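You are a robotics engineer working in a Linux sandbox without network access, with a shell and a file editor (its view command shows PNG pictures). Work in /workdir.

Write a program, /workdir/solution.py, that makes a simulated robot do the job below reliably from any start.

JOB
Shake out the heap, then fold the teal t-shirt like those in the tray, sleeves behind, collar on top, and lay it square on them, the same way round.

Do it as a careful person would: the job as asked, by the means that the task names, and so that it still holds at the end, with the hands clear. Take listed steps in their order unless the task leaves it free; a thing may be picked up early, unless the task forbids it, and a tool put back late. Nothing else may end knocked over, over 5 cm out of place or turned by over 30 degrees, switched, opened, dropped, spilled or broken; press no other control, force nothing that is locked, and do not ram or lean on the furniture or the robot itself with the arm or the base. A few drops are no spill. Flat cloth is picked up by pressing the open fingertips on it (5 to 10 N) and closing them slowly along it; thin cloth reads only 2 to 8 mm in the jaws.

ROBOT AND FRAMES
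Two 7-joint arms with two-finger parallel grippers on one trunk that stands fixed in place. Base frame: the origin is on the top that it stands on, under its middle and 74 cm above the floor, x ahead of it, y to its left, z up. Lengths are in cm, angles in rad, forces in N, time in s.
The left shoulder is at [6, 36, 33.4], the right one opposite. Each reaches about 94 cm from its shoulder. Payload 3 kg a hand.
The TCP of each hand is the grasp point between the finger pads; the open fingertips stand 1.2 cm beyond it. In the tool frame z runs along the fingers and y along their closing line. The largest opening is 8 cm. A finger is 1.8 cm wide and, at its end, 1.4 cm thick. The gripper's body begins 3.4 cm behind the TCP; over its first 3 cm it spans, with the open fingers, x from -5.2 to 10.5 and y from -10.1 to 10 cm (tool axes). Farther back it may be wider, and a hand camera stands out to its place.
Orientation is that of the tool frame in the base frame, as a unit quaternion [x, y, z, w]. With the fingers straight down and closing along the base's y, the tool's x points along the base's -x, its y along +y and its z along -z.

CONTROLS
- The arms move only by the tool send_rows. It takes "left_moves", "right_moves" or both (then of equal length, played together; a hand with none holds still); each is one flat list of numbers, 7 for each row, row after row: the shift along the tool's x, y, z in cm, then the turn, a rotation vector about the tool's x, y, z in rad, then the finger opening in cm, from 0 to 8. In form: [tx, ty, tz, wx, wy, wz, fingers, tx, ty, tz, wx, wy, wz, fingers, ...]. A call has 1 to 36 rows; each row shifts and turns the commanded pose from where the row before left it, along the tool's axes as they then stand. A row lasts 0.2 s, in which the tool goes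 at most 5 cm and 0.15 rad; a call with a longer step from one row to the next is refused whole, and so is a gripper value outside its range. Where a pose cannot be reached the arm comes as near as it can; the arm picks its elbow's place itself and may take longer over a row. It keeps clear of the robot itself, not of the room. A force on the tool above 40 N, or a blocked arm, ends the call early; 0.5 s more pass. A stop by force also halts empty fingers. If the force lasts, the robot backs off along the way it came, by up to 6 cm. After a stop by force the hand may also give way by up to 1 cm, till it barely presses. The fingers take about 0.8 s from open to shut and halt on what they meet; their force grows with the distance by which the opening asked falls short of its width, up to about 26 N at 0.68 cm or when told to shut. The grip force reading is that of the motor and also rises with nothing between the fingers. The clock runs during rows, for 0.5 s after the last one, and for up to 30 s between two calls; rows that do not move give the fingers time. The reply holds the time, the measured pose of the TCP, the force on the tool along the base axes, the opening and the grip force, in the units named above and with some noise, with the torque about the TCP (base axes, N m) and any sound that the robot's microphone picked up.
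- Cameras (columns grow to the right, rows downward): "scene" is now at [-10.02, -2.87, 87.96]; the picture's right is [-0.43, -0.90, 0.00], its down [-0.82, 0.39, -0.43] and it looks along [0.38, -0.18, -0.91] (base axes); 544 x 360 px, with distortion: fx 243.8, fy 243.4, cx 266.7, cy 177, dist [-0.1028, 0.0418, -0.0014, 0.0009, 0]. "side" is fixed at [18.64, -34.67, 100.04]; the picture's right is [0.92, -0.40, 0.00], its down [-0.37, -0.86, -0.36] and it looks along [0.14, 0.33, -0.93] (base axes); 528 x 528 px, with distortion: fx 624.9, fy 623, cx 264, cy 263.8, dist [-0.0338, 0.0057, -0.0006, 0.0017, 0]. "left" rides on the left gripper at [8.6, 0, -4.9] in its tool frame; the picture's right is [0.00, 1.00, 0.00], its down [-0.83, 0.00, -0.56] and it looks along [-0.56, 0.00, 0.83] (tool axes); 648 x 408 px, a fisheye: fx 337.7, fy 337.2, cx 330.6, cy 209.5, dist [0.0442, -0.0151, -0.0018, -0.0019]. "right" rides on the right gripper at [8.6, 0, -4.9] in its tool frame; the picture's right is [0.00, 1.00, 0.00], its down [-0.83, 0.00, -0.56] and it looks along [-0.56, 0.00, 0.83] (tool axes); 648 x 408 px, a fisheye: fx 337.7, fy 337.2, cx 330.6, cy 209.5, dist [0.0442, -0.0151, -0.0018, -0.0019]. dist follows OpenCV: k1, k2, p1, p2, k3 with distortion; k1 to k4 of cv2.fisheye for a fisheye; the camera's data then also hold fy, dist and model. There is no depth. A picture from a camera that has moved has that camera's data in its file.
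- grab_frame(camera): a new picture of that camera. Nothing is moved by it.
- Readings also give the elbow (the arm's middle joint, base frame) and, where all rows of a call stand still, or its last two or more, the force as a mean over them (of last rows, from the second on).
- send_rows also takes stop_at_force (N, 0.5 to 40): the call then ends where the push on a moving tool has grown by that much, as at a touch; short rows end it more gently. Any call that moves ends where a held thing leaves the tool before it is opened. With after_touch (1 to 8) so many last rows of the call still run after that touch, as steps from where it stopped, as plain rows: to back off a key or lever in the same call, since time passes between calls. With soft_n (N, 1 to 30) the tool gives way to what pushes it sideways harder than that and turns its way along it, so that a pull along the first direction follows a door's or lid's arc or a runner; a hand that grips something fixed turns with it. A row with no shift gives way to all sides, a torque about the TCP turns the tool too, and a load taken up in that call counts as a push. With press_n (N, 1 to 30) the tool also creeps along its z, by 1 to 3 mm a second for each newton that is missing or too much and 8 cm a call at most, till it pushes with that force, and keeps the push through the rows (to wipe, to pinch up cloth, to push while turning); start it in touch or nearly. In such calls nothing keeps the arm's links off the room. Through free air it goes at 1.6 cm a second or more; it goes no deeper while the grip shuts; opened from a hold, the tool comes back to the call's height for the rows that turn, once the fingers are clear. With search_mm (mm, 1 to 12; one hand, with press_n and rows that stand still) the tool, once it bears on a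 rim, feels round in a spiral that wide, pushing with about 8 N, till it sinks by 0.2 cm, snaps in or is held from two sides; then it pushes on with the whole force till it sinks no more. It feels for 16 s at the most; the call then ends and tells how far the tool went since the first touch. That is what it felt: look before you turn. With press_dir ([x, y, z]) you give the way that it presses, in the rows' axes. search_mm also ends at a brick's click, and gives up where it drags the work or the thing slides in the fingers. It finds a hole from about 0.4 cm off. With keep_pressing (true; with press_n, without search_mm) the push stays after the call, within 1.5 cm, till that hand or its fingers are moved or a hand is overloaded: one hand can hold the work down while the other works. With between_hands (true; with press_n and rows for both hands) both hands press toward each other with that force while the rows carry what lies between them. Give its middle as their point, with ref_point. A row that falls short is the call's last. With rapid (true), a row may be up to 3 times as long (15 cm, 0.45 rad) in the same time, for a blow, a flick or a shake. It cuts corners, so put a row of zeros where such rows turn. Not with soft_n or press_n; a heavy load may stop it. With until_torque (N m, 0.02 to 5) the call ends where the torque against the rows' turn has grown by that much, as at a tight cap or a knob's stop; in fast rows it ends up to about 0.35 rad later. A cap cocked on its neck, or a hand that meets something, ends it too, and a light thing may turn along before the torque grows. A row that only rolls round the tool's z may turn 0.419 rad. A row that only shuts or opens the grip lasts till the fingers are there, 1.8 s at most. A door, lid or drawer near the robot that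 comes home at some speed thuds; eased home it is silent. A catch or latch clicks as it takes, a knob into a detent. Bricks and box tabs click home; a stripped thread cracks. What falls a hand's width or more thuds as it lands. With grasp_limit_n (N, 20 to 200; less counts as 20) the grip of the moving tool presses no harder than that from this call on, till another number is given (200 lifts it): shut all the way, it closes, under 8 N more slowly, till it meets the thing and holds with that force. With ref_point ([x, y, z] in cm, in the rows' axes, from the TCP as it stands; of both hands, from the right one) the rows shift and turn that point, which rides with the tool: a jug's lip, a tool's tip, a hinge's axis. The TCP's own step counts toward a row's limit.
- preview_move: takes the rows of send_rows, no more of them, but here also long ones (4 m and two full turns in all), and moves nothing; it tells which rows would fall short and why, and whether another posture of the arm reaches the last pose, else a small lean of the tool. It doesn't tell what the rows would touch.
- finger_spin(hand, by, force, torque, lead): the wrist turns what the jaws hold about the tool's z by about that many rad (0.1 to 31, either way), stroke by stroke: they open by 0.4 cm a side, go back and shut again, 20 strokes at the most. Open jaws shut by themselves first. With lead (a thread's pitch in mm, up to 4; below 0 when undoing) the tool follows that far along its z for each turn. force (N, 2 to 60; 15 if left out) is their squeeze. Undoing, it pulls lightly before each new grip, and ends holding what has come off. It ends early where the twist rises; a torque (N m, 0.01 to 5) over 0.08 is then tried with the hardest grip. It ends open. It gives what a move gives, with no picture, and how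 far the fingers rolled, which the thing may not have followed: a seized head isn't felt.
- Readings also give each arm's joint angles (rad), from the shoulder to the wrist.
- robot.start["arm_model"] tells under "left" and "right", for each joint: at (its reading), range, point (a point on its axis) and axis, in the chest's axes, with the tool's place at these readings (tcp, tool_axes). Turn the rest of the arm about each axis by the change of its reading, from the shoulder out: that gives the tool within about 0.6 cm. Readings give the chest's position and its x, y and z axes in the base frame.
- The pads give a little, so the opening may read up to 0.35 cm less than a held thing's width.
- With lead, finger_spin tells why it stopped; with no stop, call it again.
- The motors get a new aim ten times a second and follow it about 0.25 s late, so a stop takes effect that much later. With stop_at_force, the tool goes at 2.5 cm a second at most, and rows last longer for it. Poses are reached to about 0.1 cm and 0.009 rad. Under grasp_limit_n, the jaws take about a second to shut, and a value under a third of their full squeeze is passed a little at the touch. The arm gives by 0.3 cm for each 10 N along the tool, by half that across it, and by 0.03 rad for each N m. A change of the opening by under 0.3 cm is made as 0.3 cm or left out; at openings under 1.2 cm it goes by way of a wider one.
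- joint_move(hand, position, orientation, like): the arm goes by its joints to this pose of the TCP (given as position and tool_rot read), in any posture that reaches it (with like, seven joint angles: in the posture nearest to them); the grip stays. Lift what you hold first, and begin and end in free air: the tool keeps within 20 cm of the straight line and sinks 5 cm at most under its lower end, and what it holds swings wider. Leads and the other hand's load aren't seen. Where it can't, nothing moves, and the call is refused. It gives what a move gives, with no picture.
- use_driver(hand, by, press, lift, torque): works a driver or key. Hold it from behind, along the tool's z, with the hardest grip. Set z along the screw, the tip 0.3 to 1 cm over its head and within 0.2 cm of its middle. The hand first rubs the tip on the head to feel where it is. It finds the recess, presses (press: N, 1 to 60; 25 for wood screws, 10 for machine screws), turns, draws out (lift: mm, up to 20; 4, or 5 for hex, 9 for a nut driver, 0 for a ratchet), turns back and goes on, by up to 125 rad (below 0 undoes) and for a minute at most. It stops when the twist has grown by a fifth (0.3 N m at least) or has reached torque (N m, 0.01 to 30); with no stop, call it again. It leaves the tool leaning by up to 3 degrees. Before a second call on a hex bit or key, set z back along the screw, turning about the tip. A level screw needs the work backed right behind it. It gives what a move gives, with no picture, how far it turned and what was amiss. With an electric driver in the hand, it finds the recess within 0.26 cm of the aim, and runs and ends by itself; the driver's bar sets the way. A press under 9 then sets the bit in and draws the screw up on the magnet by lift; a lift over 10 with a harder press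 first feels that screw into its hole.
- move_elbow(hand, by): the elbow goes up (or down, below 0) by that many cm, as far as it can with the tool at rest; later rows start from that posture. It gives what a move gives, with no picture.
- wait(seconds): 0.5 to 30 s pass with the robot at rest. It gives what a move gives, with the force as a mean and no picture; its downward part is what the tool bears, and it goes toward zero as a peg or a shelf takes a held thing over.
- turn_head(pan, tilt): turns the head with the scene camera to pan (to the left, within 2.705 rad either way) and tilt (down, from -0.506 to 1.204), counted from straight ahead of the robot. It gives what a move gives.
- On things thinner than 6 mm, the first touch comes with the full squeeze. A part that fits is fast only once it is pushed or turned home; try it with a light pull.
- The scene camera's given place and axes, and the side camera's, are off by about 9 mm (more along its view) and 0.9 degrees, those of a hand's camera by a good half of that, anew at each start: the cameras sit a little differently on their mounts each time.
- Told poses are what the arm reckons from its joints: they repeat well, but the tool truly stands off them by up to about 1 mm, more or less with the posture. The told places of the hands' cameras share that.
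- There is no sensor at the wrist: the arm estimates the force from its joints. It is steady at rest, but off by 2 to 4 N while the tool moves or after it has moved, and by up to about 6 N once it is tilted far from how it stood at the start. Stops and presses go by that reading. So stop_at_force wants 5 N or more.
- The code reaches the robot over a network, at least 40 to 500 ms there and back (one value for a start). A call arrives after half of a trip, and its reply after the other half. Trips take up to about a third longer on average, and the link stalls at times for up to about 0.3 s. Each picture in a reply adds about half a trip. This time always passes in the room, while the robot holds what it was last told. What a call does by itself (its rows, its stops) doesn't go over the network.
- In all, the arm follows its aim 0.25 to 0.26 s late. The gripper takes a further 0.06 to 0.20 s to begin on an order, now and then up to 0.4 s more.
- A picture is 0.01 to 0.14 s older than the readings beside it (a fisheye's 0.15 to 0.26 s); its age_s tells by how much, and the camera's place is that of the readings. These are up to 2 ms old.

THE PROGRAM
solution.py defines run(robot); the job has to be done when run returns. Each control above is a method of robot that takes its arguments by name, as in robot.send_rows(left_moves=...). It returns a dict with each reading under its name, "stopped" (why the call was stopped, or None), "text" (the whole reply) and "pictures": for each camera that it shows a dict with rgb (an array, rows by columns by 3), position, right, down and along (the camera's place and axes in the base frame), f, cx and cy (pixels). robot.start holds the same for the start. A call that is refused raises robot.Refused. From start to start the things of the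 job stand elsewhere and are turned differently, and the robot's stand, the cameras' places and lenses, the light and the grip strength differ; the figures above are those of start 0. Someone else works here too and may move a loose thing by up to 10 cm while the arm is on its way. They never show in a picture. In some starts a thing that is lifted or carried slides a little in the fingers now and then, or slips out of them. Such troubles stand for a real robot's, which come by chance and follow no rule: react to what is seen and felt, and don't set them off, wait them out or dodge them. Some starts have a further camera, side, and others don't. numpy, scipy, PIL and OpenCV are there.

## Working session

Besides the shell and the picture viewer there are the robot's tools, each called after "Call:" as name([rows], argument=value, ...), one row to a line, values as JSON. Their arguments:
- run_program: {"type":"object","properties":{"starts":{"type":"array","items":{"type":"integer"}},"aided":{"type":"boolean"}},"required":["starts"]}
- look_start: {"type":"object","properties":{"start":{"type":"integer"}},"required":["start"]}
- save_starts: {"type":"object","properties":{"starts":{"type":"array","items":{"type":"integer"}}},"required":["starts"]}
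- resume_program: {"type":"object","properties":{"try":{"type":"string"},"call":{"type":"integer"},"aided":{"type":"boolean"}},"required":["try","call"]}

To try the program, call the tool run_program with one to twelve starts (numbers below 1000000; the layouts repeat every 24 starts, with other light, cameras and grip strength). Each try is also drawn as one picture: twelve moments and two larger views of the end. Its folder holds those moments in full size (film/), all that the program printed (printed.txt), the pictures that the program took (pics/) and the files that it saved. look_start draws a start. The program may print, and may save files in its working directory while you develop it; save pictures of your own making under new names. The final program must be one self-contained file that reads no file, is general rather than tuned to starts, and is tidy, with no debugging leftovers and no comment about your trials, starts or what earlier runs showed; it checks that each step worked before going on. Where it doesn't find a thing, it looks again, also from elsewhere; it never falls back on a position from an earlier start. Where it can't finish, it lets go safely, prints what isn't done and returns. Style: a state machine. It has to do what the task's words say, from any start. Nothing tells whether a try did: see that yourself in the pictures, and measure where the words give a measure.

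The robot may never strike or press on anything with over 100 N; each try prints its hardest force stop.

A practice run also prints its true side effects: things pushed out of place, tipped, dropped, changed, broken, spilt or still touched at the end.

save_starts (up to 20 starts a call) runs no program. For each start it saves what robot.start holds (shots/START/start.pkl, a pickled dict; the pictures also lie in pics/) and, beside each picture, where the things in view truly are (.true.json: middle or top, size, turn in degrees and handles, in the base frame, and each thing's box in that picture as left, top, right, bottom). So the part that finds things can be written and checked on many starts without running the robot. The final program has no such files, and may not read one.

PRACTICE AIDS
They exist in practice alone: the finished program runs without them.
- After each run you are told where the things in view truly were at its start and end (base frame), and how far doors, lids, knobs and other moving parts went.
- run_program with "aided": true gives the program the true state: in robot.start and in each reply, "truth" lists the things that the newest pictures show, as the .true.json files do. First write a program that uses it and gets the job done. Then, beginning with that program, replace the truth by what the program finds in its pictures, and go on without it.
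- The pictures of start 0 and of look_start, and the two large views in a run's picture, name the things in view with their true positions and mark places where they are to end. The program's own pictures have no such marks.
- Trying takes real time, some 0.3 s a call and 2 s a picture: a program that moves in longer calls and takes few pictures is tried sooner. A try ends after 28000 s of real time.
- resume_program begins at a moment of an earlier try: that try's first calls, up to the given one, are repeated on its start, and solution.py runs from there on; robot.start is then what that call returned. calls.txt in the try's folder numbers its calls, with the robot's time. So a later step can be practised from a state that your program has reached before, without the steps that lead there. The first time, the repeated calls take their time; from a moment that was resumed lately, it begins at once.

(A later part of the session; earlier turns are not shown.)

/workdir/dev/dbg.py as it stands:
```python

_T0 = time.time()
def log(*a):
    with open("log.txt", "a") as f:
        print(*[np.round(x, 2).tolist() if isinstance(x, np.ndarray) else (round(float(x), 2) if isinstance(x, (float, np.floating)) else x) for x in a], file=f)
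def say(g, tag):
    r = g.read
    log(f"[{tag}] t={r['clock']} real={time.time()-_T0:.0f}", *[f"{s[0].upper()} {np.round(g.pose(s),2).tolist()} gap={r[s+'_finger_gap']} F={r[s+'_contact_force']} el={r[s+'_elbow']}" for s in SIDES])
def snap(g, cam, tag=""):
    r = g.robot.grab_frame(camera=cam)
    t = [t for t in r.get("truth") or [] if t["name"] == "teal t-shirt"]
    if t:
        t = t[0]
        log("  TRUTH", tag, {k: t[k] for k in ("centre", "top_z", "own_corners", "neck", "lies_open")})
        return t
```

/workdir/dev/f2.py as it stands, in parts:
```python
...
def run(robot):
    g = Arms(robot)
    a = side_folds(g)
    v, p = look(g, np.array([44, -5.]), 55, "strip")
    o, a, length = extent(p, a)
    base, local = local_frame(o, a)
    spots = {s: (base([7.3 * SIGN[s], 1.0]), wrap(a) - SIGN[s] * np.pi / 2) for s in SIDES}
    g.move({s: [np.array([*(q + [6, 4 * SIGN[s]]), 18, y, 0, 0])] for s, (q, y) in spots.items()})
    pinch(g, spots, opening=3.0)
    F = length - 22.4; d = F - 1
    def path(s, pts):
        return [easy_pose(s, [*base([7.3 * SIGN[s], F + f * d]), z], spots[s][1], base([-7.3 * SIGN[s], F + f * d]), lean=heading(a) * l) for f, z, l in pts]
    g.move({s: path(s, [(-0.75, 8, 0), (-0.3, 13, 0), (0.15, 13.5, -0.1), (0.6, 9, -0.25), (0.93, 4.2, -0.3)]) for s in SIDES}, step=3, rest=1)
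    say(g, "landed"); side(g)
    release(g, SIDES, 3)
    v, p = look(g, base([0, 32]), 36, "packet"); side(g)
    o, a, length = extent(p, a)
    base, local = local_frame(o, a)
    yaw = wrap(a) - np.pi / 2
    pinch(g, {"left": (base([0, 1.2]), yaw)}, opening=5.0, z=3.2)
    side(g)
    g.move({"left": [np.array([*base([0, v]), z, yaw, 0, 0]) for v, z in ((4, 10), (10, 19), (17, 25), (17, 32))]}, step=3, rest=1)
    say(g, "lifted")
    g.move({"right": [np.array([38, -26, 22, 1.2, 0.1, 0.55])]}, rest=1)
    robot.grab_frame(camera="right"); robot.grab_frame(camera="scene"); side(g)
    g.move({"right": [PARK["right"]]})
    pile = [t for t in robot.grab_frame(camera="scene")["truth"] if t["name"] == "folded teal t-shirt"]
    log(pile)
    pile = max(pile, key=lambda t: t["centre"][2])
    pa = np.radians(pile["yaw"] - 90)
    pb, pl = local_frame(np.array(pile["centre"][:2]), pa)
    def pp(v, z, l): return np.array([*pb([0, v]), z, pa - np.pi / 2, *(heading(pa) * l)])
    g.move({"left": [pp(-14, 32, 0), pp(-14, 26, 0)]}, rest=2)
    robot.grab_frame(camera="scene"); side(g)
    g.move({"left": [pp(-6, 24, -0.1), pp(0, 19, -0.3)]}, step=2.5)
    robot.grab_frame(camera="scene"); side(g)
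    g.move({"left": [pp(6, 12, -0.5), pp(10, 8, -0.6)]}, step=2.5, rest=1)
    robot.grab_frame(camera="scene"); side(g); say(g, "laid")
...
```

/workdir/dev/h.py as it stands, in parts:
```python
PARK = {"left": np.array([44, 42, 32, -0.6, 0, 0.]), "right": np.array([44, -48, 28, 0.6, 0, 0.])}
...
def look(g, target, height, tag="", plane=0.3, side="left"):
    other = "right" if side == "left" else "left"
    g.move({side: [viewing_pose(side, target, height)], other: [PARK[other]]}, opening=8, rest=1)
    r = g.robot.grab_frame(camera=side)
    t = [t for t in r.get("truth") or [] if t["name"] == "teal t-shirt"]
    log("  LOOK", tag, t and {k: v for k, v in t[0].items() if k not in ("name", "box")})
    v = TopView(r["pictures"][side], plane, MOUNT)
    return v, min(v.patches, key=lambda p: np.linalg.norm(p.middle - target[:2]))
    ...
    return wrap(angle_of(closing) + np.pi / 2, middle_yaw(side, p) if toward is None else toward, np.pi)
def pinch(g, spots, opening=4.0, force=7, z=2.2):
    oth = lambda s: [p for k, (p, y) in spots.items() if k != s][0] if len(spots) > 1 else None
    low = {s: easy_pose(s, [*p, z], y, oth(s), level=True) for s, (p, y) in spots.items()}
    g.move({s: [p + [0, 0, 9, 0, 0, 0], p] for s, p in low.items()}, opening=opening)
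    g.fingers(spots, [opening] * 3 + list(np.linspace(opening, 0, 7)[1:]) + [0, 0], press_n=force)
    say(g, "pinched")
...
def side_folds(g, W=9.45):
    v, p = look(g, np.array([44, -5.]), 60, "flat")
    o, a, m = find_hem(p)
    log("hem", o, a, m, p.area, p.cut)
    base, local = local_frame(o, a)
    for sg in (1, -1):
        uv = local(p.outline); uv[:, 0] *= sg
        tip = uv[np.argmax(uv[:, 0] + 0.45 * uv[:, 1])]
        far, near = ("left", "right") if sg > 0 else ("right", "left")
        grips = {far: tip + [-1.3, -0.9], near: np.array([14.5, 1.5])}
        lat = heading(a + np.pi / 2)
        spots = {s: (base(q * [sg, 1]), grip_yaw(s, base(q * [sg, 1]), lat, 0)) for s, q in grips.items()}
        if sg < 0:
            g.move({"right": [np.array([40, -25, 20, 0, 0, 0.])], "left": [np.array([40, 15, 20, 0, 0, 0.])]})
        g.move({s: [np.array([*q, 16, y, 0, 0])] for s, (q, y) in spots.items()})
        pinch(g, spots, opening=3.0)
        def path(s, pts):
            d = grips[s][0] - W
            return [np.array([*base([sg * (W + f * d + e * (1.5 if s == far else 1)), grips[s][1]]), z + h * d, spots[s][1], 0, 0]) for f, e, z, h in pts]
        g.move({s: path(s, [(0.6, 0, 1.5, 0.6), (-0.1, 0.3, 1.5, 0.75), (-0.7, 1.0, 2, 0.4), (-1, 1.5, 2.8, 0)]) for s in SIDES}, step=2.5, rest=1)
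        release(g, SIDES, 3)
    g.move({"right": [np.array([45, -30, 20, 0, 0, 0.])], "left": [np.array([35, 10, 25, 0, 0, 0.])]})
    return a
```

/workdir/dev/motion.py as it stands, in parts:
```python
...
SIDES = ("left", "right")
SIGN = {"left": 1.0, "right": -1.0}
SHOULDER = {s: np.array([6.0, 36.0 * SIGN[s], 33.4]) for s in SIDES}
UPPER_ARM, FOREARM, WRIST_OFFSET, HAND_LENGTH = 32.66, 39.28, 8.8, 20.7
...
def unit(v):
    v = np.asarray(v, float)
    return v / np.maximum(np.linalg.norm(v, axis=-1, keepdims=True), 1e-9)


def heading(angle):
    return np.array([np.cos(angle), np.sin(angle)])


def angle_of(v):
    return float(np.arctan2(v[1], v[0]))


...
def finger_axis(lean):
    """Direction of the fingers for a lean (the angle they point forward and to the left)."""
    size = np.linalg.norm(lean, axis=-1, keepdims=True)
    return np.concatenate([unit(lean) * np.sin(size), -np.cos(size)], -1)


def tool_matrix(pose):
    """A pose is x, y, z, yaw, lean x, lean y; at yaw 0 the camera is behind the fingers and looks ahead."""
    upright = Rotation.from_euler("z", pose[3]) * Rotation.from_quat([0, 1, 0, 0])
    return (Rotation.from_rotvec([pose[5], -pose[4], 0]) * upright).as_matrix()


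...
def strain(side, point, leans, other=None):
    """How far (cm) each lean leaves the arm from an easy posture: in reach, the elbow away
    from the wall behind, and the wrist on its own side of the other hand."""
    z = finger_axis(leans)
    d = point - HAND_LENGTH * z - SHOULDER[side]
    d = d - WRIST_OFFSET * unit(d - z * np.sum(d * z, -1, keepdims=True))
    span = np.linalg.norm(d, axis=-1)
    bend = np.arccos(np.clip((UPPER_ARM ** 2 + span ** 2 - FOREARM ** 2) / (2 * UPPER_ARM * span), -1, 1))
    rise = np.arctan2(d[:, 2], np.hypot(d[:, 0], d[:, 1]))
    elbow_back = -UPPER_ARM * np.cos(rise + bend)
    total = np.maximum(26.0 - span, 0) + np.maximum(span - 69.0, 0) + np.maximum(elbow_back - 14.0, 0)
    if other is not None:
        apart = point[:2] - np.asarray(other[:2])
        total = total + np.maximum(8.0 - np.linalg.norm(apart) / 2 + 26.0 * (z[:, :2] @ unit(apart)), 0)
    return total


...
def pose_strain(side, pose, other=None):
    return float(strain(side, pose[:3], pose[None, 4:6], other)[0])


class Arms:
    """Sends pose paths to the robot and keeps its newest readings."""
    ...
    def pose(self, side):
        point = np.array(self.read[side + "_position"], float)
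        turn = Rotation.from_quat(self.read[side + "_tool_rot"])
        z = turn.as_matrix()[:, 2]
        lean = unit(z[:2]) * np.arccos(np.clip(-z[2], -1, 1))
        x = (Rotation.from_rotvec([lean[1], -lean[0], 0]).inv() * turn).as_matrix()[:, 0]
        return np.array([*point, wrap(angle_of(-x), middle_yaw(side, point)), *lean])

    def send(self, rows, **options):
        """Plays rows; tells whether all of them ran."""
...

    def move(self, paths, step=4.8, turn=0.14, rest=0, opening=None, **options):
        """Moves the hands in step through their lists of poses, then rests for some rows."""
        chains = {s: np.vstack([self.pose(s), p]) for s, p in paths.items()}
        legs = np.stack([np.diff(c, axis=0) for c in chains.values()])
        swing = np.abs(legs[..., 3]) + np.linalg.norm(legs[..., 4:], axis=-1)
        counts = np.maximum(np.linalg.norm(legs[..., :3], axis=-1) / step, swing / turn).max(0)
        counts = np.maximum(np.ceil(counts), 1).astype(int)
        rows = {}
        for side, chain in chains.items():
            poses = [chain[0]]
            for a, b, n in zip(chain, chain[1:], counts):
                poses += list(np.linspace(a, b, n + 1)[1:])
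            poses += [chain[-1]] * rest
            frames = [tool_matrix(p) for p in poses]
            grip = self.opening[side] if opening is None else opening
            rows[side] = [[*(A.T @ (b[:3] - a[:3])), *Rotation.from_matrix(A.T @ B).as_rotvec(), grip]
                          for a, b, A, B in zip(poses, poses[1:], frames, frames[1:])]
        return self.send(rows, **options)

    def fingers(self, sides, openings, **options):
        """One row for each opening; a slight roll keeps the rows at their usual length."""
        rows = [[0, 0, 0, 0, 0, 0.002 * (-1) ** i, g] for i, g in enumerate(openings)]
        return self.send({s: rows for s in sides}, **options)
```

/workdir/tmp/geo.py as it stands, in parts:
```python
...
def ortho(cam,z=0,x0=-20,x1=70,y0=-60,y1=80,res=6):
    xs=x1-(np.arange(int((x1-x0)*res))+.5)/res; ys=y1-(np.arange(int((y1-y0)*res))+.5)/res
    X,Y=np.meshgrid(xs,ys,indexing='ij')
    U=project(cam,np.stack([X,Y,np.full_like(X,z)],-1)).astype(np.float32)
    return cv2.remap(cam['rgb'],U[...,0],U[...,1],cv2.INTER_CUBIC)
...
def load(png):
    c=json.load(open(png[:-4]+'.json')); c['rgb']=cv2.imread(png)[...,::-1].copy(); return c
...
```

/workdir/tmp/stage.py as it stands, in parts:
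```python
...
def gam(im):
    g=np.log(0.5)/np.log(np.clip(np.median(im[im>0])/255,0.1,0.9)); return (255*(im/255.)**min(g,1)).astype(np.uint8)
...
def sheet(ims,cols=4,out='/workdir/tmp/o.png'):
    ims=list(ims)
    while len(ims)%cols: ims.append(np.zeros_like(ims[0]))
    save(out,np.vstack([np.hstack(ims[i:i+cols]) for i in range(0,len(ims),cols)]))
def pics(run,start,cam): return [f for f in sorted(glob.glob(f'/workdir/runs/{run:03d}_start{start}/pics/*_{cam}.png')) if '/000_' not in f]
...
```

View /workdir/tmp/o.png

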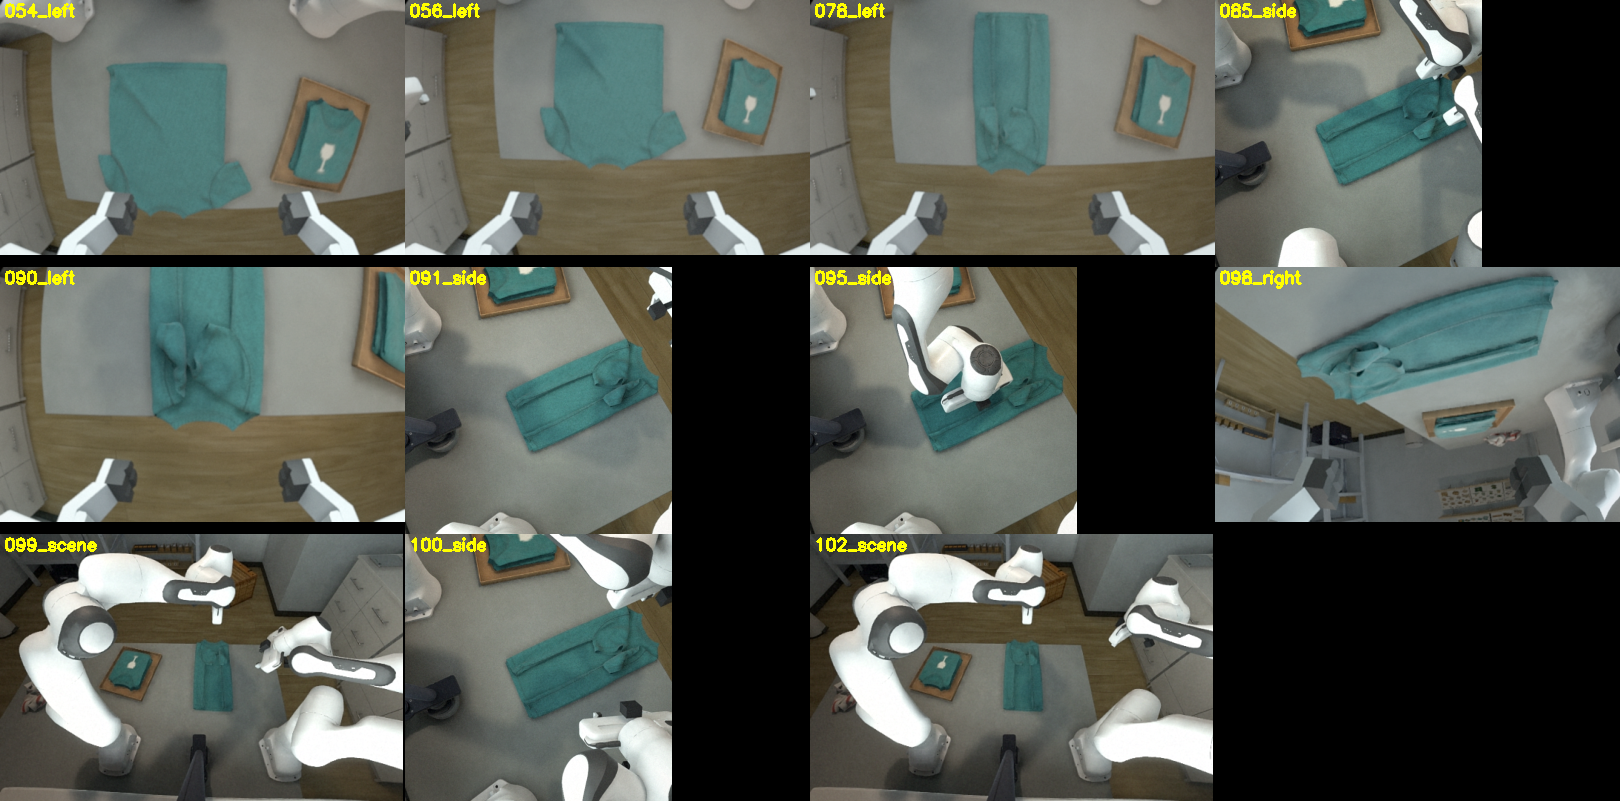

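```bash
cd /workdir && python3 - <<'EOF'
s=open('dev/motion.py').read()
a=s.index("    def move(self"); b=s.index("    def fingers")
s=s[:a]+'''    def rows(self, paths, step, turn, rest=0, opening=None):
        """Rows that take the hands in step through their lists of poses."""
        chains = {s: np.vstack([self.pose(s), p]) for s, p in paths.items()}
        legs = np.stack([np.diff(c, axis=0) for c in chains.values()])
        swing = np.abs(legs[..., 3]) + np.linalg.norm(legs[..., 4:], axis=-1)
        counts = np.maximum(np.linalg.norm(legs[..., :3], axis=-1) / step, swing / turn).max(0)
        counts = np.maximum(np.ceil(counts), 1).astype(int)
        rows = {}
        for side, chain in chains.items():
            poses = [chain[0]]
            for a, b, n in zip(chain, chain[1:], counts):
                poses += list(np.linspace(a, b, n + 1)[1:])
            poses += [chain[-1]] * rest
            frames = [tool_matrix(p) for p in poses]
            grip = self.opening[side] if opening is None else opening
            rows[side] = [[*(A.T @ (b[:3] - a[:3])), *Rotation.from_matrix(A.T @ B).as_rotvec(), grip]
                          for a, b, A, B in zip(poses, poses[1:], frames, frames[1:])]
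        return rows

    def move(self, paths, step=4.8, turn=0.14, rest=0, opening=None, **options):
        return self.send(self.rows(paths, step, turn, rest, opening), **options)

    def preview(self, paths):
        rows = self.rows(paths, 20.0, 0.6)
        return self.robot.preview_move(**{s + "_moves": np.ravel(r).tolist() for s, r in rows.items()})["text"]

    def can_move(self, paths):
        return "every row is in reach" in self.preview(paths)

'''+s[b:]
open('dev/motion.py','w').write(s)
EOF
cat > dev/e6.py <<'EOF'

def run(robot):
    g = Arms(robot)
    g.move({"left": [PARK["left"]], "right": [np.array([40, -15, 22, 1.0, 0, 0])]})
    say(g, "start")
    first = True
    for yaw in (1.57, 0.0):
      for z in (2, 12):
        for lean in ((0, 0), (-0.2, 0), (-0.4, 0), (0, -0.25)):
            out = ""
            for x in (19, 22, 25):
                for y in (-8, -12, -16, -20, -24):
                    t = g.preview({"right": [np.array([36, y + 3, z + 4, yaw, *lean]), np.array([x, y, z, yaw, *lean])]})
                    ok = "every row is in reach" in t
                    out += "." if ok else ("B" if "body" in t else "I" if "itself" in t else "J" if "joint" in t else "?")
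                    if not ok and (first or out[-1] == "?"): log(t[:600]); first = False
                out += " "
            log(yaw, z, lean, out)
    g.move({"left": [np.array([36, 6, 20, -1.57, 0, 0])], "right": [np.array([36, -14, 20, 1.57, 0, 0])]})
    for c in (-2, -6, -10):
      for x in (21, 24):
        out = ""
        for h in (6.5, 7.3, 8):
            for l in (0, -0.15, -0.3, -0.45):
                t = g.preview({s: [np.array([34, c + SIGN[s] * (h + 1), 6, -SIGN[s] * 1.57, l, 0]), np.array([x, c + SIGN[s] * h, 2, -SIGN[s] * 1.57, l, 0])] for s in SIDES})
                out += "." if "every row is in reach" in t else ("B" if "body" in t else "A" if "other arm" in t else "?")
            out += " "
        log("pair", c, x, out)
    say(g, "end")
EOF
cat dev/motion.py dev/vision.py dev/dbg.py dev/h.py dev/e6.py > solution.py
```

```text
(no output)
```

Call:
run_program(starts=[0])

```text
start 0: the program ran to its end; ended at 124 s after 314 calls; force stops 0; side effects: none; picture: runs/012_start0/film.png
truly, at the start (base frame, cm): teal t-shirt middle [24.9, -18.8, 3.2], its own corners (two of the hem, then the upper outer ends) [[32.8, -19.4, 0.1], [25.5, -19.2, 0.1], [21.3, -8.3, 0.1], [29.2, -27.2, 0.1]], the middle of its top edge [16.9, -15.4, 0.5], 21% lying open
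truly, at the end (base frame, cm): teal t-shirt middle [24.9, -18.8, 3.2], its own corners (two of the hem, then the upper outer ends) [[32.8, -19.4, 0.1], [25.5, -19.2, 0.1], [21.3, -8.3, 0.1], [29.2, -27.2, 0.1]], the middle of its top edge [16.9, -15.4, 0.5], 21% lying open; folded teal t-shirt middle [40.9, 39.8, 3.5], turned 77.0 degrees; folded teal t-shirt middle [39.9, 39.9, 1.4], turned 75.0 degrees; t-shirt tray middle [40.3, 39.4, 1.2], turned 76.0 degrees
```

```bash
cd /workdir; cut -c1-700 runs/012_start0/log.txt | head -70
```

```text
[start] t=3.5 real=3 L [44.21, 41.92, 32.02, -0.6, 0.0, 0.0] gap=7.99 F=[0.0, 0.6, -0.4] el=[-2.01, 40.69, 64.71] R [40.01, -15.05, 22.04, 1.0, 0.0, 0.0] gap=7.99 F=[1.9, -1.3, 0.5] el=[4.0, -33.72, 65.9]
1.57 2 (0, 0) ..... ..... ..... 
right hand would fall short: row 3 (row 3: joint 4 at its end (1 is at the shoulder); short by 0.7 cm and 0.0 rad; another posture of the arm reaches the last pose)
1.57 2 (-0.2, 0) ....J ..... ..... 
1.57 2 (-0.4, 0) ..... ..... ..... 
1.57 2 (0, -0.25) ....J ..... ..... 
1.57 12 (0, 0) ..JJJ ..JJJ ...JJ 
1.57 12 (-0.2, 0) ...JJ ...JJ ..... 
1.57 12 (-0.4, 0) ....J ..... ..... 
1.57 12 (0, -0.25) ...JJ ....J ....J 
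0.0 2 (0, 0) ..... ..... ..... 
0.0 2 (-0.2, 0) ....J ..... ..... 
0.0 2 (-0.4, 0) ..... ..... ..... 
0.0 2 (0, -0.25) ....J ..... ..... 
0.0 12 (0, 0) ..JJJ ..JJJ ...JJ 
0.0 12 (-0.2, 0) ...JJ ...JJ ..... 
0.0 12 (-0.4, 0) ....J ..... ..... 
0.0 12 (0, -0.25) ...JJ ....J ....J 
pair -2 21 .... .... .... 
pair -2 24 .... .... .... 
pair -6 21 .... .... .... 
pair -6 24 .... .... .... 
pair -10 21 .... .... .... 
pair -10 24 .... .... .... 
[end] t=96.5 real=162 L [35.78, 6.06, 20.04, -1.57, -0.0, -0.0] gap=7.99 F=[0.4, -0.1, 0.1] el=[8.29, 33.6, 65.88] R [35.91, -13.89, 20.0, 1.57, 0.0, 0.0] gap=7.99 F=[3.1, -1.8, -0.1] el=[2.99, -34.7, 65.91]
```

```bash
cd /workdir && python3 - <<'EOF'
s=open('dev/motion.py').read()
s=s.replace("np.maximum(26.0 - span, 0)","np.maximum(22.5 - span, 0)")
s+='''
    def raise_elbows(self):
        """Brings back up an elbow that has swung out to the side."""
        for side in SIDES:
            pose = self.pose(side)
            across = heading(angle_of((pose[:3] - HAND_LENGTH * finger_axis(pose[4:]) - SHOULDER[side])[:2]) + np.pi / 2)
            off = (np.array(self.read[side + "_elbow"]) - SHOULDER[side])[:2] @ across
            if abs(off) > 6.0:
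                self.read = self.robot.move_elbow(hand=side, by=15.0)
                log("elbow", side, off, self.read[side + "_elbow"])
'''
open('dev/motion.py','w').write(s)
s=open('dev/h.py').read()
s=s.replace('''    g.move({s: [p + [0, 0, 9, 0, 0, 0], p] for s, p in low.items()}, opening=opening)
''','''    g.move({s: [above(s, p, 9), above(s, p, 3), p] for s, p in low.items()}, opening=opening)
''').replace("def pinch(",'''def above(s, p, dz):
    out = unit(p[:2] - SHOULDER[s][:2])
    for k in np.arange(0, 20):
        q = p + [*(k * out), dz, 0, 0, 0]
        if pose_strain(s, q) <= pose_strain(s, p) + 0.01: return q
    return p + [0, 0, dz, 0, 0, 0]
def pinch(''')
s=s.replace('''    g.fingers(spots, [opening] * 3 +''','''    g.fingers(spots, [opening] * (3 + int(max(0, z - 2.2) * 3)) +''')
open('dev/h.py','w').write(s)
s=open('dev/f2.py').read()
s=s.replace("    a = side_folds(g)\n","    a = -0.02\n    g.raise_elbows()\n")
s=s.replace("(q + [6, 4 * SIGN[s]]), 18,","(q + [12, 2 * SIGN[s]]), 15,")
s=s.replace("    pinch(g, spots, opening=3.0)\n","    g.raise_elbows()\n    pinch(g, spots, opening=3.0)\n")
s=s.replace('''    pile = [t for t in robot.grab_frame(camera="scene")["truth"] if t["name"] == "folded teal t-shirt"]
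    log(pile)
    pile = max(pile, key=lambda t: t["centre"][2])
''','''    pile = {'centre': [42.4, 38.6, 3.5], 'yaw': 77.0}
''')
s=s.replace('look(g, base([0, 32]), 36, "packet")','look(g, base([0, 32]), 40, "packet")')
open('dev/f2.py','w').write(s)
EOF
cat dev/motion.py dev/vision.py dev/dbg.py dev/h.py dev/f2.py > solution.py
```

```text
(no output)
```

Call:
resume_program(try="011_start3", call=58, aided=true)

```text
start 3: the program ran to its end; ended at 198 s after 40 calls; force stops 0; side effects: pressed on wall back with the arm or base; picture: runs/013_start3/film.png
truly, at the start (base frame, cm): teal t-shirt middle [23.1, -18.0, 3.2], its own corners (two of the hem, then the upper outer ends) [[31.0, -18.6, 0.1], [23.7, -18.4, 0.1], [19.6, -7.5, 0.1], [27.4, -26.4, 0.1]], the middle of its top edge [15.1, -14.6, 0.5], 20% lying open
truly, at the end (base frame, cm): teal t-shirt middle [43.4, 38.7, 6.2], its own corners (two of the hem, then the upper outer ends) [[35.3, 40.4, 4.7], [37.7, 51.7, 3.2], [41.3, 36.0, 7.5], [29.3, 33.8, 3.8]], the middle of its top edge [36.1, 39.4, 5.1], 28% lying open; folded teal t-shirt middle [42.5, 38.6, 3.5], turned 77.0 degrees; folded teal t-shirt middle [41.5, 38.7, 1.4], turned 75.0 degrees; t-shirt tray middle [41.8, 38.3, 1.2], turned 76.0 degrees
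```

```bash
cd /workdir; cut -c1-330 runs/013_start3/log.txt; cd tmp; python3 sheet.py 13 c=4
```

```text
elbow right -18.49 [1.3, -36.5, 65.7]
  LOOK strip {'centre': [44.1, -6.6, 0.7], 'corners': [[62.8, -15.3, 0.7], [62.4, 2.9, 1.3], [21.3, 2.8, 0.5], [20.7, -15.2, 1.4]], 'top_z': 3.9, 'own_corners': [[21.4, -11.4, 1.7], [22.6, -2.0, 2.0], [55.5, -8.4, 1.9], [51.8, -12.4, 0.9]], 'lies_open': 0.57, 'neck': [63.7, -6.7, 0.1]}
extent: width [20.03, 19.19] length 43.53
[pinched] t=137.6 real=144 L [22.57, 0.96, 1.66, -1.56, 0.01, -0.05] gap=0.62 F=[2.5, 1.3, 7.3] el=[17.5, 20.3, 59.72] R [22.55, -13.51, 1.67, 1.57, 0.01, 0.05] gap=0.57 F=[-1.1, 0.6, 7.2] el=[17.8, -23.3, 61.08]
[landed] t=142.3 real=195 L [61.25, 1.2, 3.81, -1.57, -0.3, -0.05] gap=0.31 F=[0.8, -1.1, -1.2] el=[34.4, 27.3, 46.99] R [61.45, -13.3, 3.64, 1.58, -0.31, 0.04] gap=0.52 F=[-0.7, 0.0, 0.5] el=[33.32, -31.72, 50.89]
  LOOK packet {'centre': [53.2, -6.6, 1.3], 'corners': [[63.1, -15.1, 0.6], [62.8, 3.3, 2.6], [44.1, 3.4, 0.8], [44.2, -16.4, 1.3]], 'top_z': 3.8, 'own_corners': [[63.9, -10.9, 0.7], [64.0, -1.7, 1.2], [55.7, -8.3, 1.8], [52.3, -12.3, 0.9]], 'lies_open': 0.28, 'neck': [64.0, -6.4, 0.1]}
extent: width [20.58, 18.65] length 21.63
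[pinched] t=158.2 real=267 L [44.96, -6.9, 1.83, -1.51, 0.0, -0.01] gap=0.62 F=[1.6, 1.1, 6.2] el=[27.41, 21.29, 53.3] R [43.95, -47.95, 28.0, 0.6, -0.0, 0.0] gap=8.01 F=[-2.1, -0.9, 0.3] el=[2.01, -34.2, 65.79]
[lifted] t=162.5 real=300 L [60.62, -5.87, 31.5, -1.51, -0.01, 0.01] gap=0.62 F=[-0.3, -0.7, -2.0] el=[25.29, 25.91, 57.8] R [43.96, -47.95, 27.99, 0.6, -0.0, 0.0] gap=8.01 F=[-1.9, -0.7, 0.5] el=[2.01, -34.2, 65.79]
SHORT stopped in row 15 (left hand): the arm was blocked (forearm on something outside); the commanded pose is now the measured one []
SHORT stopped in row 2 (left hand): the arm was blocked (forearm on something outside); the commanded pose is now the measured one []
[laid] t=181.6 real=420 L [52.13, 36.32, 8.01, -1.8, -0.58, 0.13] gap=0.52 F=[-0.6, 0.8, -1.2] el=[27.51, 26.91, 56.21] R [43.96, -48.0, 28.08, 0.59, 0.0, 0.0] gap=8.01 F=[-1.1, -0.9, -0.3] el=[1.91, -34.3, 65.81]
  LOOK done {'centre': [43.4, 38.7, 6.2], 'corners': [[54.1, 45.9, 7.2], [37.7, 51.7, 3.2], [29.6, 32.6, 3.4], [45.8, 27.8, 5.2]], 'top_z': 9.9, 'own_corners': [[35.3, 40.4, 4.7], [37.7, 51.7, 3.2], [41.3, 36.0, 7.5], [29.3, 33.8, 3.8]], 'lies_open': 0.28, 'neck': [36.1, 39.4, 5.1]}
SHORT None ["left hand out of reach, approached as far as the arm can: row 6 (row 6: the arm would meet the robot's body; short by 2.0 cm and 0.07 rad)"]
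19 pictures
```

View /workdir/tmp/o.png

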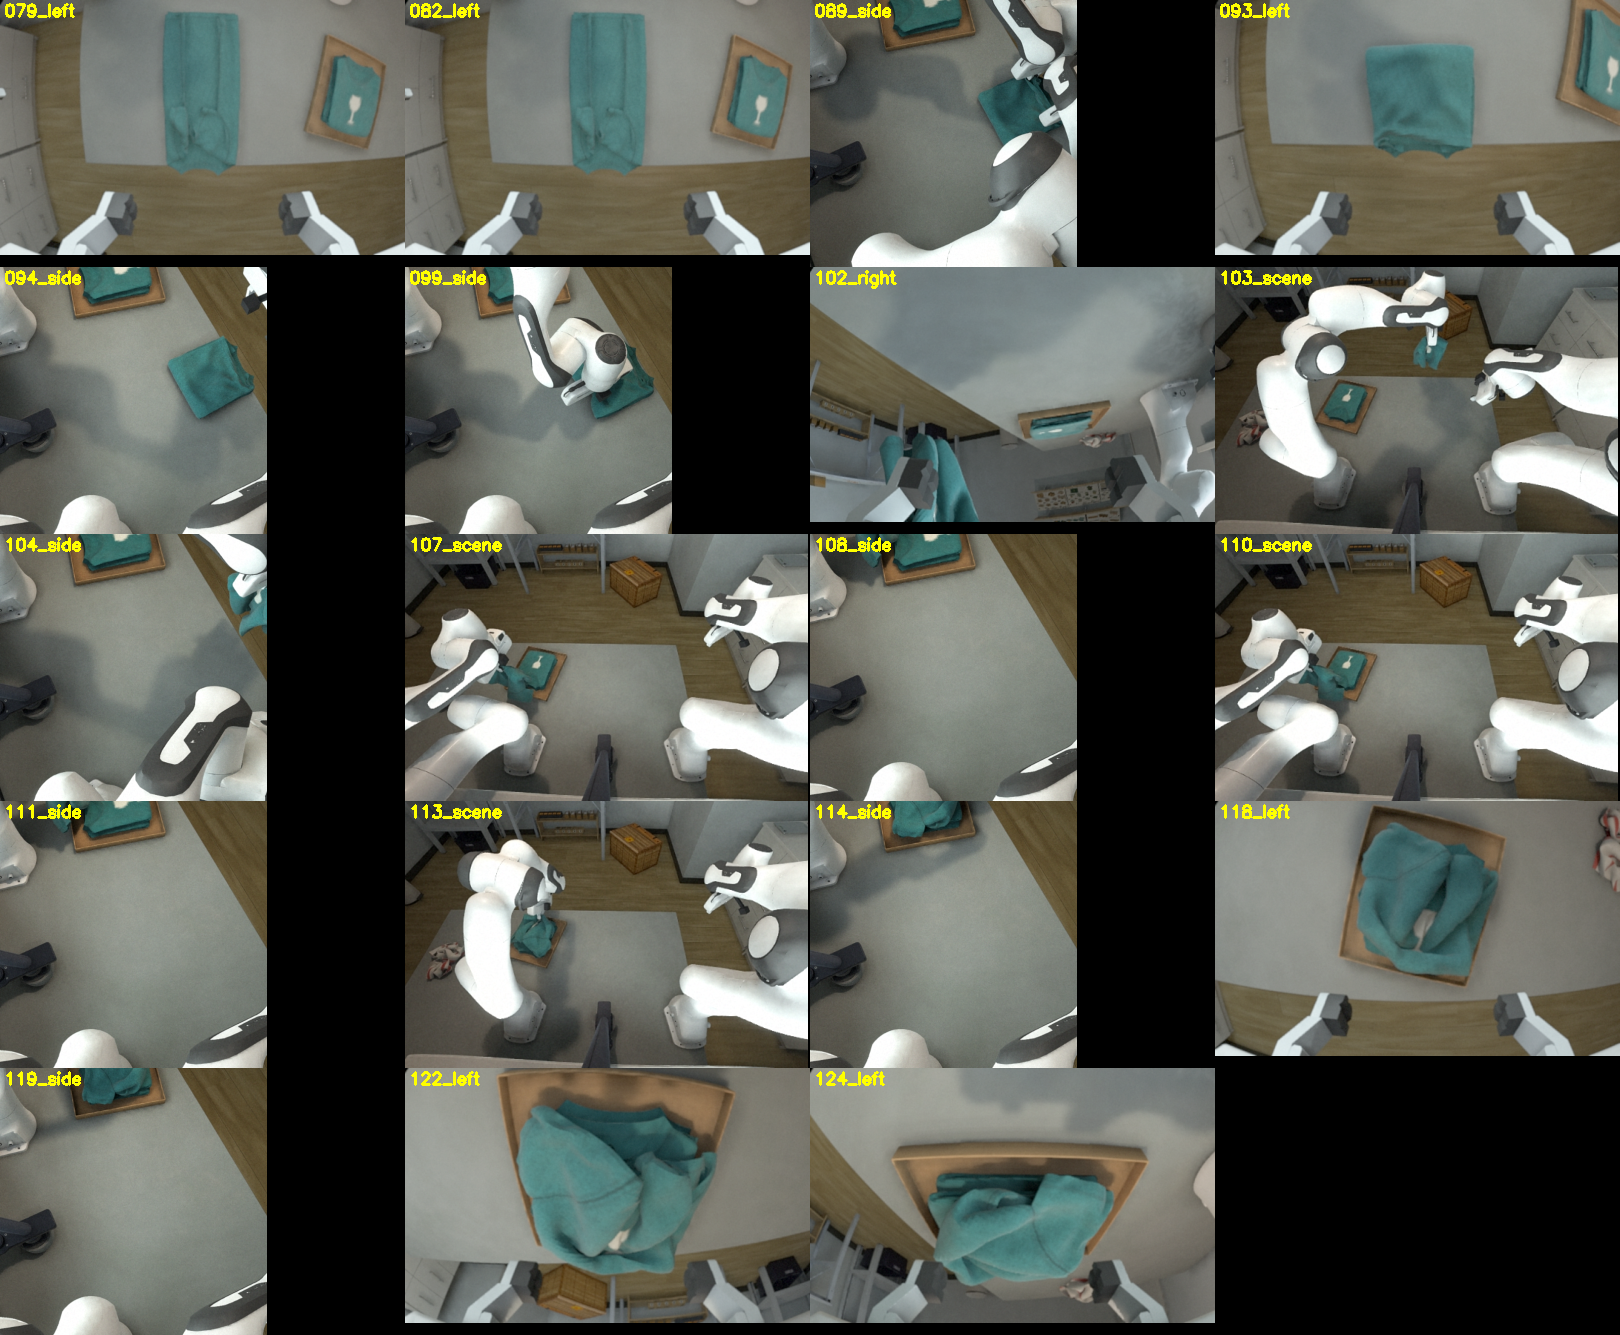

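```bash
cd /workdir/tmp && cat > crop.py <<'EOF'
import sys
from stage import *
# crop.py run start n:x0,y0,x1,y1 ...
run,start=int(sys.argv[1]),int(sys.argv[2]); ims=[]
for a in sys.argv[3:]:
    n,*b=a.split(':')
    f=glob.glob(f'/workdir/runs/{run:03d}_start{start}/pics/{int(n):03d}_*.png')[0]
    im=gam(cv2.imread(f)[...,::-1])
    if b: x0,y0,x1,y1=map(int,b[0].split(',')); im=im[y0:y1,x0:x1]
    s=min(530/im.shape[1],440/im.shape[0]); im=cv2.resize(im,None,fx=s,fy=s,interpolation=cv2.INTER_CUBIC)
    o=np.zeros((440,530,3),np.uint8); o[:im.shape[0],:im.shape[1]]=im[:440,:530]; cv2.putText(o,n,(4,16),0,.55,(255,255,0),2); ims.append(o)
sheet(ims,min(3,len(ims)))
EOF
python3 crop.py 13 3 93:200,40,450,280 94:300,100,528,320 103:240,40,340,150 104:380,20,528,220 102:60,220,300,408 107:70,130,230,270; tail -42 ../runs/013_start3/calls.txt | tr '\n' ';'
```

```text
57 123.4 s send_rows;58 123.7 s grab_frame;59 126.1 s move_elbow;60 127.3 s send_rows;61 127.7 s grab_frame;62 132.6 s send_rows;63 134.6 s send_rows;64 137.6 s send_rows;65 142.3 s send_rows;66 142.6 s grab_frame;67 144.4 s send_rows;68 145.6 s send_rows;69 149.2 s send_rows;70 149.6 s grab_frame;71 150.1 s grab_frame;72 154.6 s send_rows;73 158.2 s send_rows;74 158.5 s grab_frame;75 162.5 s send_rows;76 165.4 s send_rows;77 165.7 s grab_frame;78 166.2 s grab_frame;79 166.7 s grab_frame;80 169.7 s send_rows;81 174.7 s send_rows;82 175.1 s grab_frame;83 175.6 s grab_frame;84 176.8 s send_rows;85 177.1 s grab_frame;86 177.6 s grab_frame;87 181.6 s send_rows;88 182.0 s grab_frame;89 182.4 s grab_frame;90 184.3 s send_rows;91 185.5 s send_rows;92 189.5 s send_rows;93 189.9 s grab_frame;94 190.4 s grab_frame;95 192.8 s send_rows;96 193.1 s grab_frame;97 197.4 s send_rows;98 197.7 s grab_frame;
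```

View /workdir/tmp/o.png

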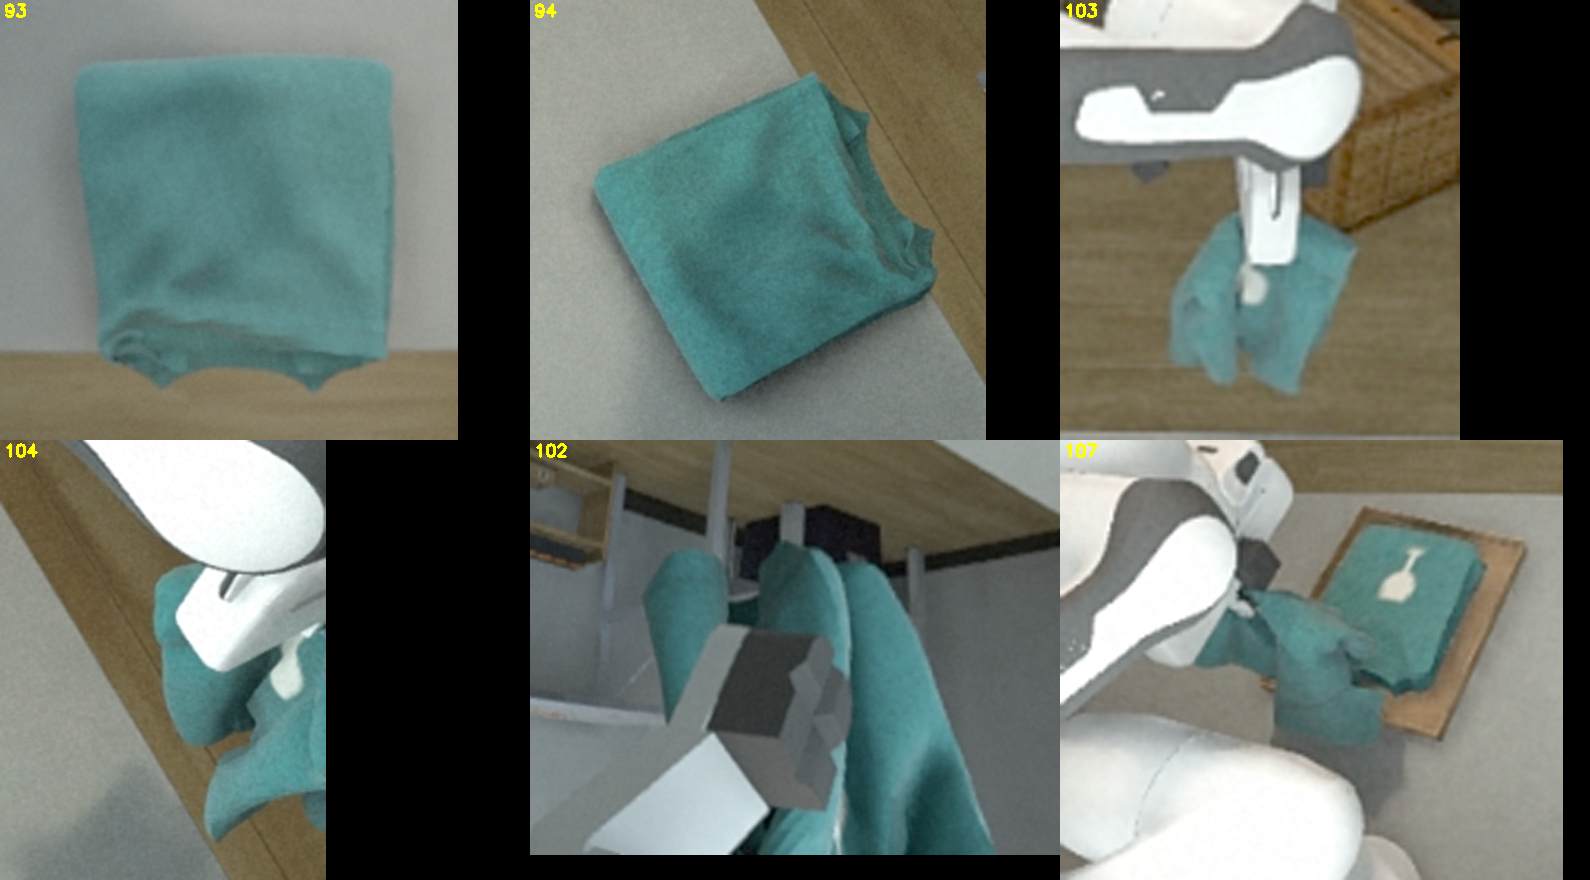

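```bash
cd /workdir && python3 - <<'EOF'
import json,glob,numpy as np
S=np.array([6,-36,33.4])
rows=[]
for s in range(24):
    T={}
    for f in glob.glob(f'shots/{s}/pics/*.true.json'):
        d=json.load(open(f)); d=d if isinstance(d,list) else d.get('things',d)
        for t in d:
            if t['name'].startswith('folded'): T[round(t['centre'][2])]=t
    if not T: print(s,'none'); continue
    t=T[max(T)]; a=np.radians(t['yaw']-90); c=np.array(t['centre'][:2])
    P=lambda u,v,z: np.array([*(c+u*np.array([-np.sin(a),np.cos(a)])+v*np.array([np.cos(a),np.sin(a)])),z])
    D=lambda *q: np.linalg.norm(P(*q)-S)
    print(s,t['centre'],t['yaw']-90,'a: %.0f  b: %.0f %.0f  c: %.0f %.0f'%(D(-7.5,10.3,7.5),D(-7.5,8,26),D(-7.5,-8.5,7.5),D(6,-8.5,22),D(-8,-8.5,7.5)))
EOF
python3 -c "
import pickle
d=pickle.load(open('/workdir/shots/0/start.pkl','rb'))
print(d['arm_model']['right'])"
```

```text
0 none
1 none
2 none
3 none
4 none
5 none
6 none
7 none
8 none
9 none
10 none
11 none
12 none
13 none
14 none
15 none
16 none
17 none
18 none
19 none
20 none
21 none
22 none
23 none
{'at': [-0.31224, -0.66305, -0.00768, 2.6234, -0.00541, 1.18246, -0.31678], 'range': [[-2.86234, 2.86234], [-1.72788, 1.72788], [-2.86234, 2.86234], [0.10472, 3.03687], [-2.86234, 2.86234], [-0.57596, 3.12414], [-3.64774, 2.07694]], 'point': [[6.0, -36.0, 0.0], [6.0, -36.0, 0.0], [-12.51, -30.02, 24.91], [-6.34, -32.08, 29.99], [30.38, -44.15, 23.04], [30.38, -44.15, 23.04], [38.73, -46.88, 12.33]], 'axis': [[0.0, 0.0, 1.0], [0.3073, 0.9516, 0.0], [-0.5858, 0.1891, 0.7881], [0.313, 0.9498, 0.0047], [0.8792, -0.2878, -0.3797], [0.311, 0.9504, -0.0003], [-0.0012, 0.0001, -1.0]], 'slides': [False, False, False, False, False, False, False], 'tcp': [38.72, -46.88, 2.33], 'tool_axes': [[-1.0, -0.0006, 0.0012], [-0.0006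, 1.0, 0.0001], [-0.0012, 0.0001, -1.0]]}
```

```bash
cd /workdir && ls shots/0 shots/0/pics; cat shots/0/pics/000_side.true.json | head -c 900; echo; cat shots/0/pics/000_scene.true.json | head -c 900; grep -h -o "'name': 'folded[^}]*}" runs/009_start*/log.txt | grep "3.5\]" | cut -c1-120
```

```text
shots/0:
pics
start.pkl

shots/0/pics:
000_left.json
000_left.png
000_left.true.json
000_right.json
000_right.png
000_right.true.json
000_scene.json
000_scene.png
000_scene.true.json
000_side.json
000_side.png
000_side.true.json
{"time_s": 0.0, "things": [{"name": "teal t-shirt", "centre": [24.9, -18.8, 3.2], "corners": [[34.2, -25.2, 0.4], [21.8, -6.4, 0.8], [15.7, -13.0, 0.2], [30.5, -29.6, 0.3]], "top_z": 11.1, "own_corners": [[32.8, -19.4, 0.1], [25.5, -19.2, 0.1], [21.3, -8.3, 0.1], [29.2, -27.2, 0.1]], "lies_open": 0.21, "neck": [16.9, -15.4, 0.5], "box": [189, 334, 331, 455]}]}
{"time_s": 0.0, "things": [{"name": "teal t-shirt", "centre": [24.9, -18.8, 3.2], "corners": [[34.2, -25.2, 0.4], [21.8, -6.4, 0.8], [15.7, -13.0, 0.2], [30.5, -29.6, 0.3]], "top_z": 11.1, "own_corners": [[32.8, -19.4, 0.1], [25.5, -19.2, 0.1], [21.3, -8.3, 0.1], [29.2, -27.2, 0.1]], "lies_open": 0.21, "neck": [16.9, -15.4, 0.5], "box": [239, 159, 288, 211]}]}'name': 'folded teal t-shirt', 'centre': [40.9, 39.8, 3.5], 'size': [18.9, 22.9, 2.1], 'yaw': 77.0, 'tilt': 0, 'foot_top
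'name': 'folded teal t-shirt', 'centre': [44.3, 39.1, 3.5], 'size': [18.9, 22.9, 2.1], 'yaw': 104.0, 'tilt': 0, 'foot_to
'name': 'folded teal t-shirt', 'centre': [43.6, 40.3, 3.5], 'size': [18.9, 22.9, 2.1], 'yaw': 97.0, 'tilt': 0, 'foot_top
'name': 'folded teal t-shirt', 'centre': [48.0, 33.7, 3.5], 'size': [18.9, 22.9, 2.1], 'yaw': 83.0, 'tilt': 0, 'foot_top
'name': 'folded teal t-shirt', 'centre': [47.0, 35.5, 3.5], 'size': [18.9, 22.9, 2.1], 'yaw': 85.0, 'tilt': 0, 'foot_top
'name': 'folded teal t-shirt', 'centre': [42.4, 38.6, 3.5], 'size': [18.9, 22.9, 2.1], 'yaw': 77.0, 'tilt': 0, 'foot_top
'name': 'folded teal t-shirt', 'centre': [50.2, 41.4, 3.5], 'size': [18.9, 22.9, 2.1], 'yaw': 91.0, 'tilt': 0, 'foot_top
'name': 'folded teal t-shirt', 'centre': [41.0, 39.7, 3.5], 'size': [18.9, 22.9, 2.1], 'yaw': 94.0, 'tilt': 0, 'foot_top
'name': 'folded teal t-shirt', 'centre': [47.6, 35.8, 3.5], 'size': [18.9, 22.9, 2.1], 'yaw': 96.0, 'tilt': 0, 'foot_top
'name': 'folded teal t-shirt', 'centre': [47.2, 33.8, 3.5], 'size': [18.9, 22.9, 2.1], 'yaw': 109.0, 'tilt': 0, 'foot_to
'name': 'folded teal t-shirt', 'centre': [42.9, 39.7, 3.5], 'size': [18.9, 22.9, 2.1], 'yaw': 91.0, 'tilt': 0, 'foot_top
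'name': 'folded teal t-shirt', 'centre': [41.3, 39.0, 3.5], 'size': [18.9, 22.9, 2.1], 'yaw': 100.0, 'tilt': 0, 'foot_to
```

```bash
cd /workdir && python3 - <<'EOF'
import numpy as np,re,glob
S=np.array([6,-36,33.4])
for f in sorted(glob.glob('runs/009_start*/log.txt')):
    m=re.search(r"'centre': \[([\d.]+), ([\d.]+), 3.5\], 'size': [^]]*\], 'yaw': ([\d.]+)",open(f).read())
    c=np.array([float(m[1]),float(m[2])]); a=np.radians(float(m[3])-90)
    P=lambda u,v,z: np.array([*(c+u*np.array([-np.sin(a),np.cos(a)])+v*np.array([np.cos(a),np.sin(a)])),z])
    D=lambda *q: np.linalg.norm(P(*q)-S)
    print(f[14:16],c,round(np.degrees(a)),'a: %.0f  b: %.0f %.0f  c: %.0f %.0f'%(D(-7.5,10.3,7.5),D(-7.5,8,26),D(-7.5,-8.5,7.5),D(6,-8.5,22),D(-8,-8.5,7.5)))
EOF
cd tmp; python3 - <<'EOF'
from stage import *
ims=[]
for s in (0,3,4,7,9,11):
    ims.append(gam(ortho(load(pics(9,s,'left')[0]),4.6,24,66,18,58,12)))
sheet(ims,3)
EOF
```

```text
0/ [40.9 39.8] -13 a: 83  b: 79 79  c: 89 79
1/ [44.3 39.1] 14 a: 90  b: 85 78  c: 85 77
10 [43.6 40.3] 7 a: 89  b: 84 79  c: 87 78
11 [48.  33.7] -7 a: 84  b: 79 76  c: 85 75
2/ [47.  35.5] -5 a: 85  b: 80 77  c: 86 76
3/ [42.4 38.6] -13 a: 83  b: 78 78  c: 88 78
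4/ [50.2 41.4] 1 a: 93  b: 88 83  c: 91 82
5/ [41.  39.7] 4 a: 87  b: 82 77  c: 86 77
6/ [47.6 35.8] 6 a: 88  b: 83 76  c: 84 76
7/ [47.2 33.8] 19 a: 89  b: 83 74  c: 80 74
8/ [42.9 39.7] 1 a: 87  b: 82 78  c: 87 78
9/ [41.3 39. ] 10 a: 88  b: 82 76  c: 84 76
```

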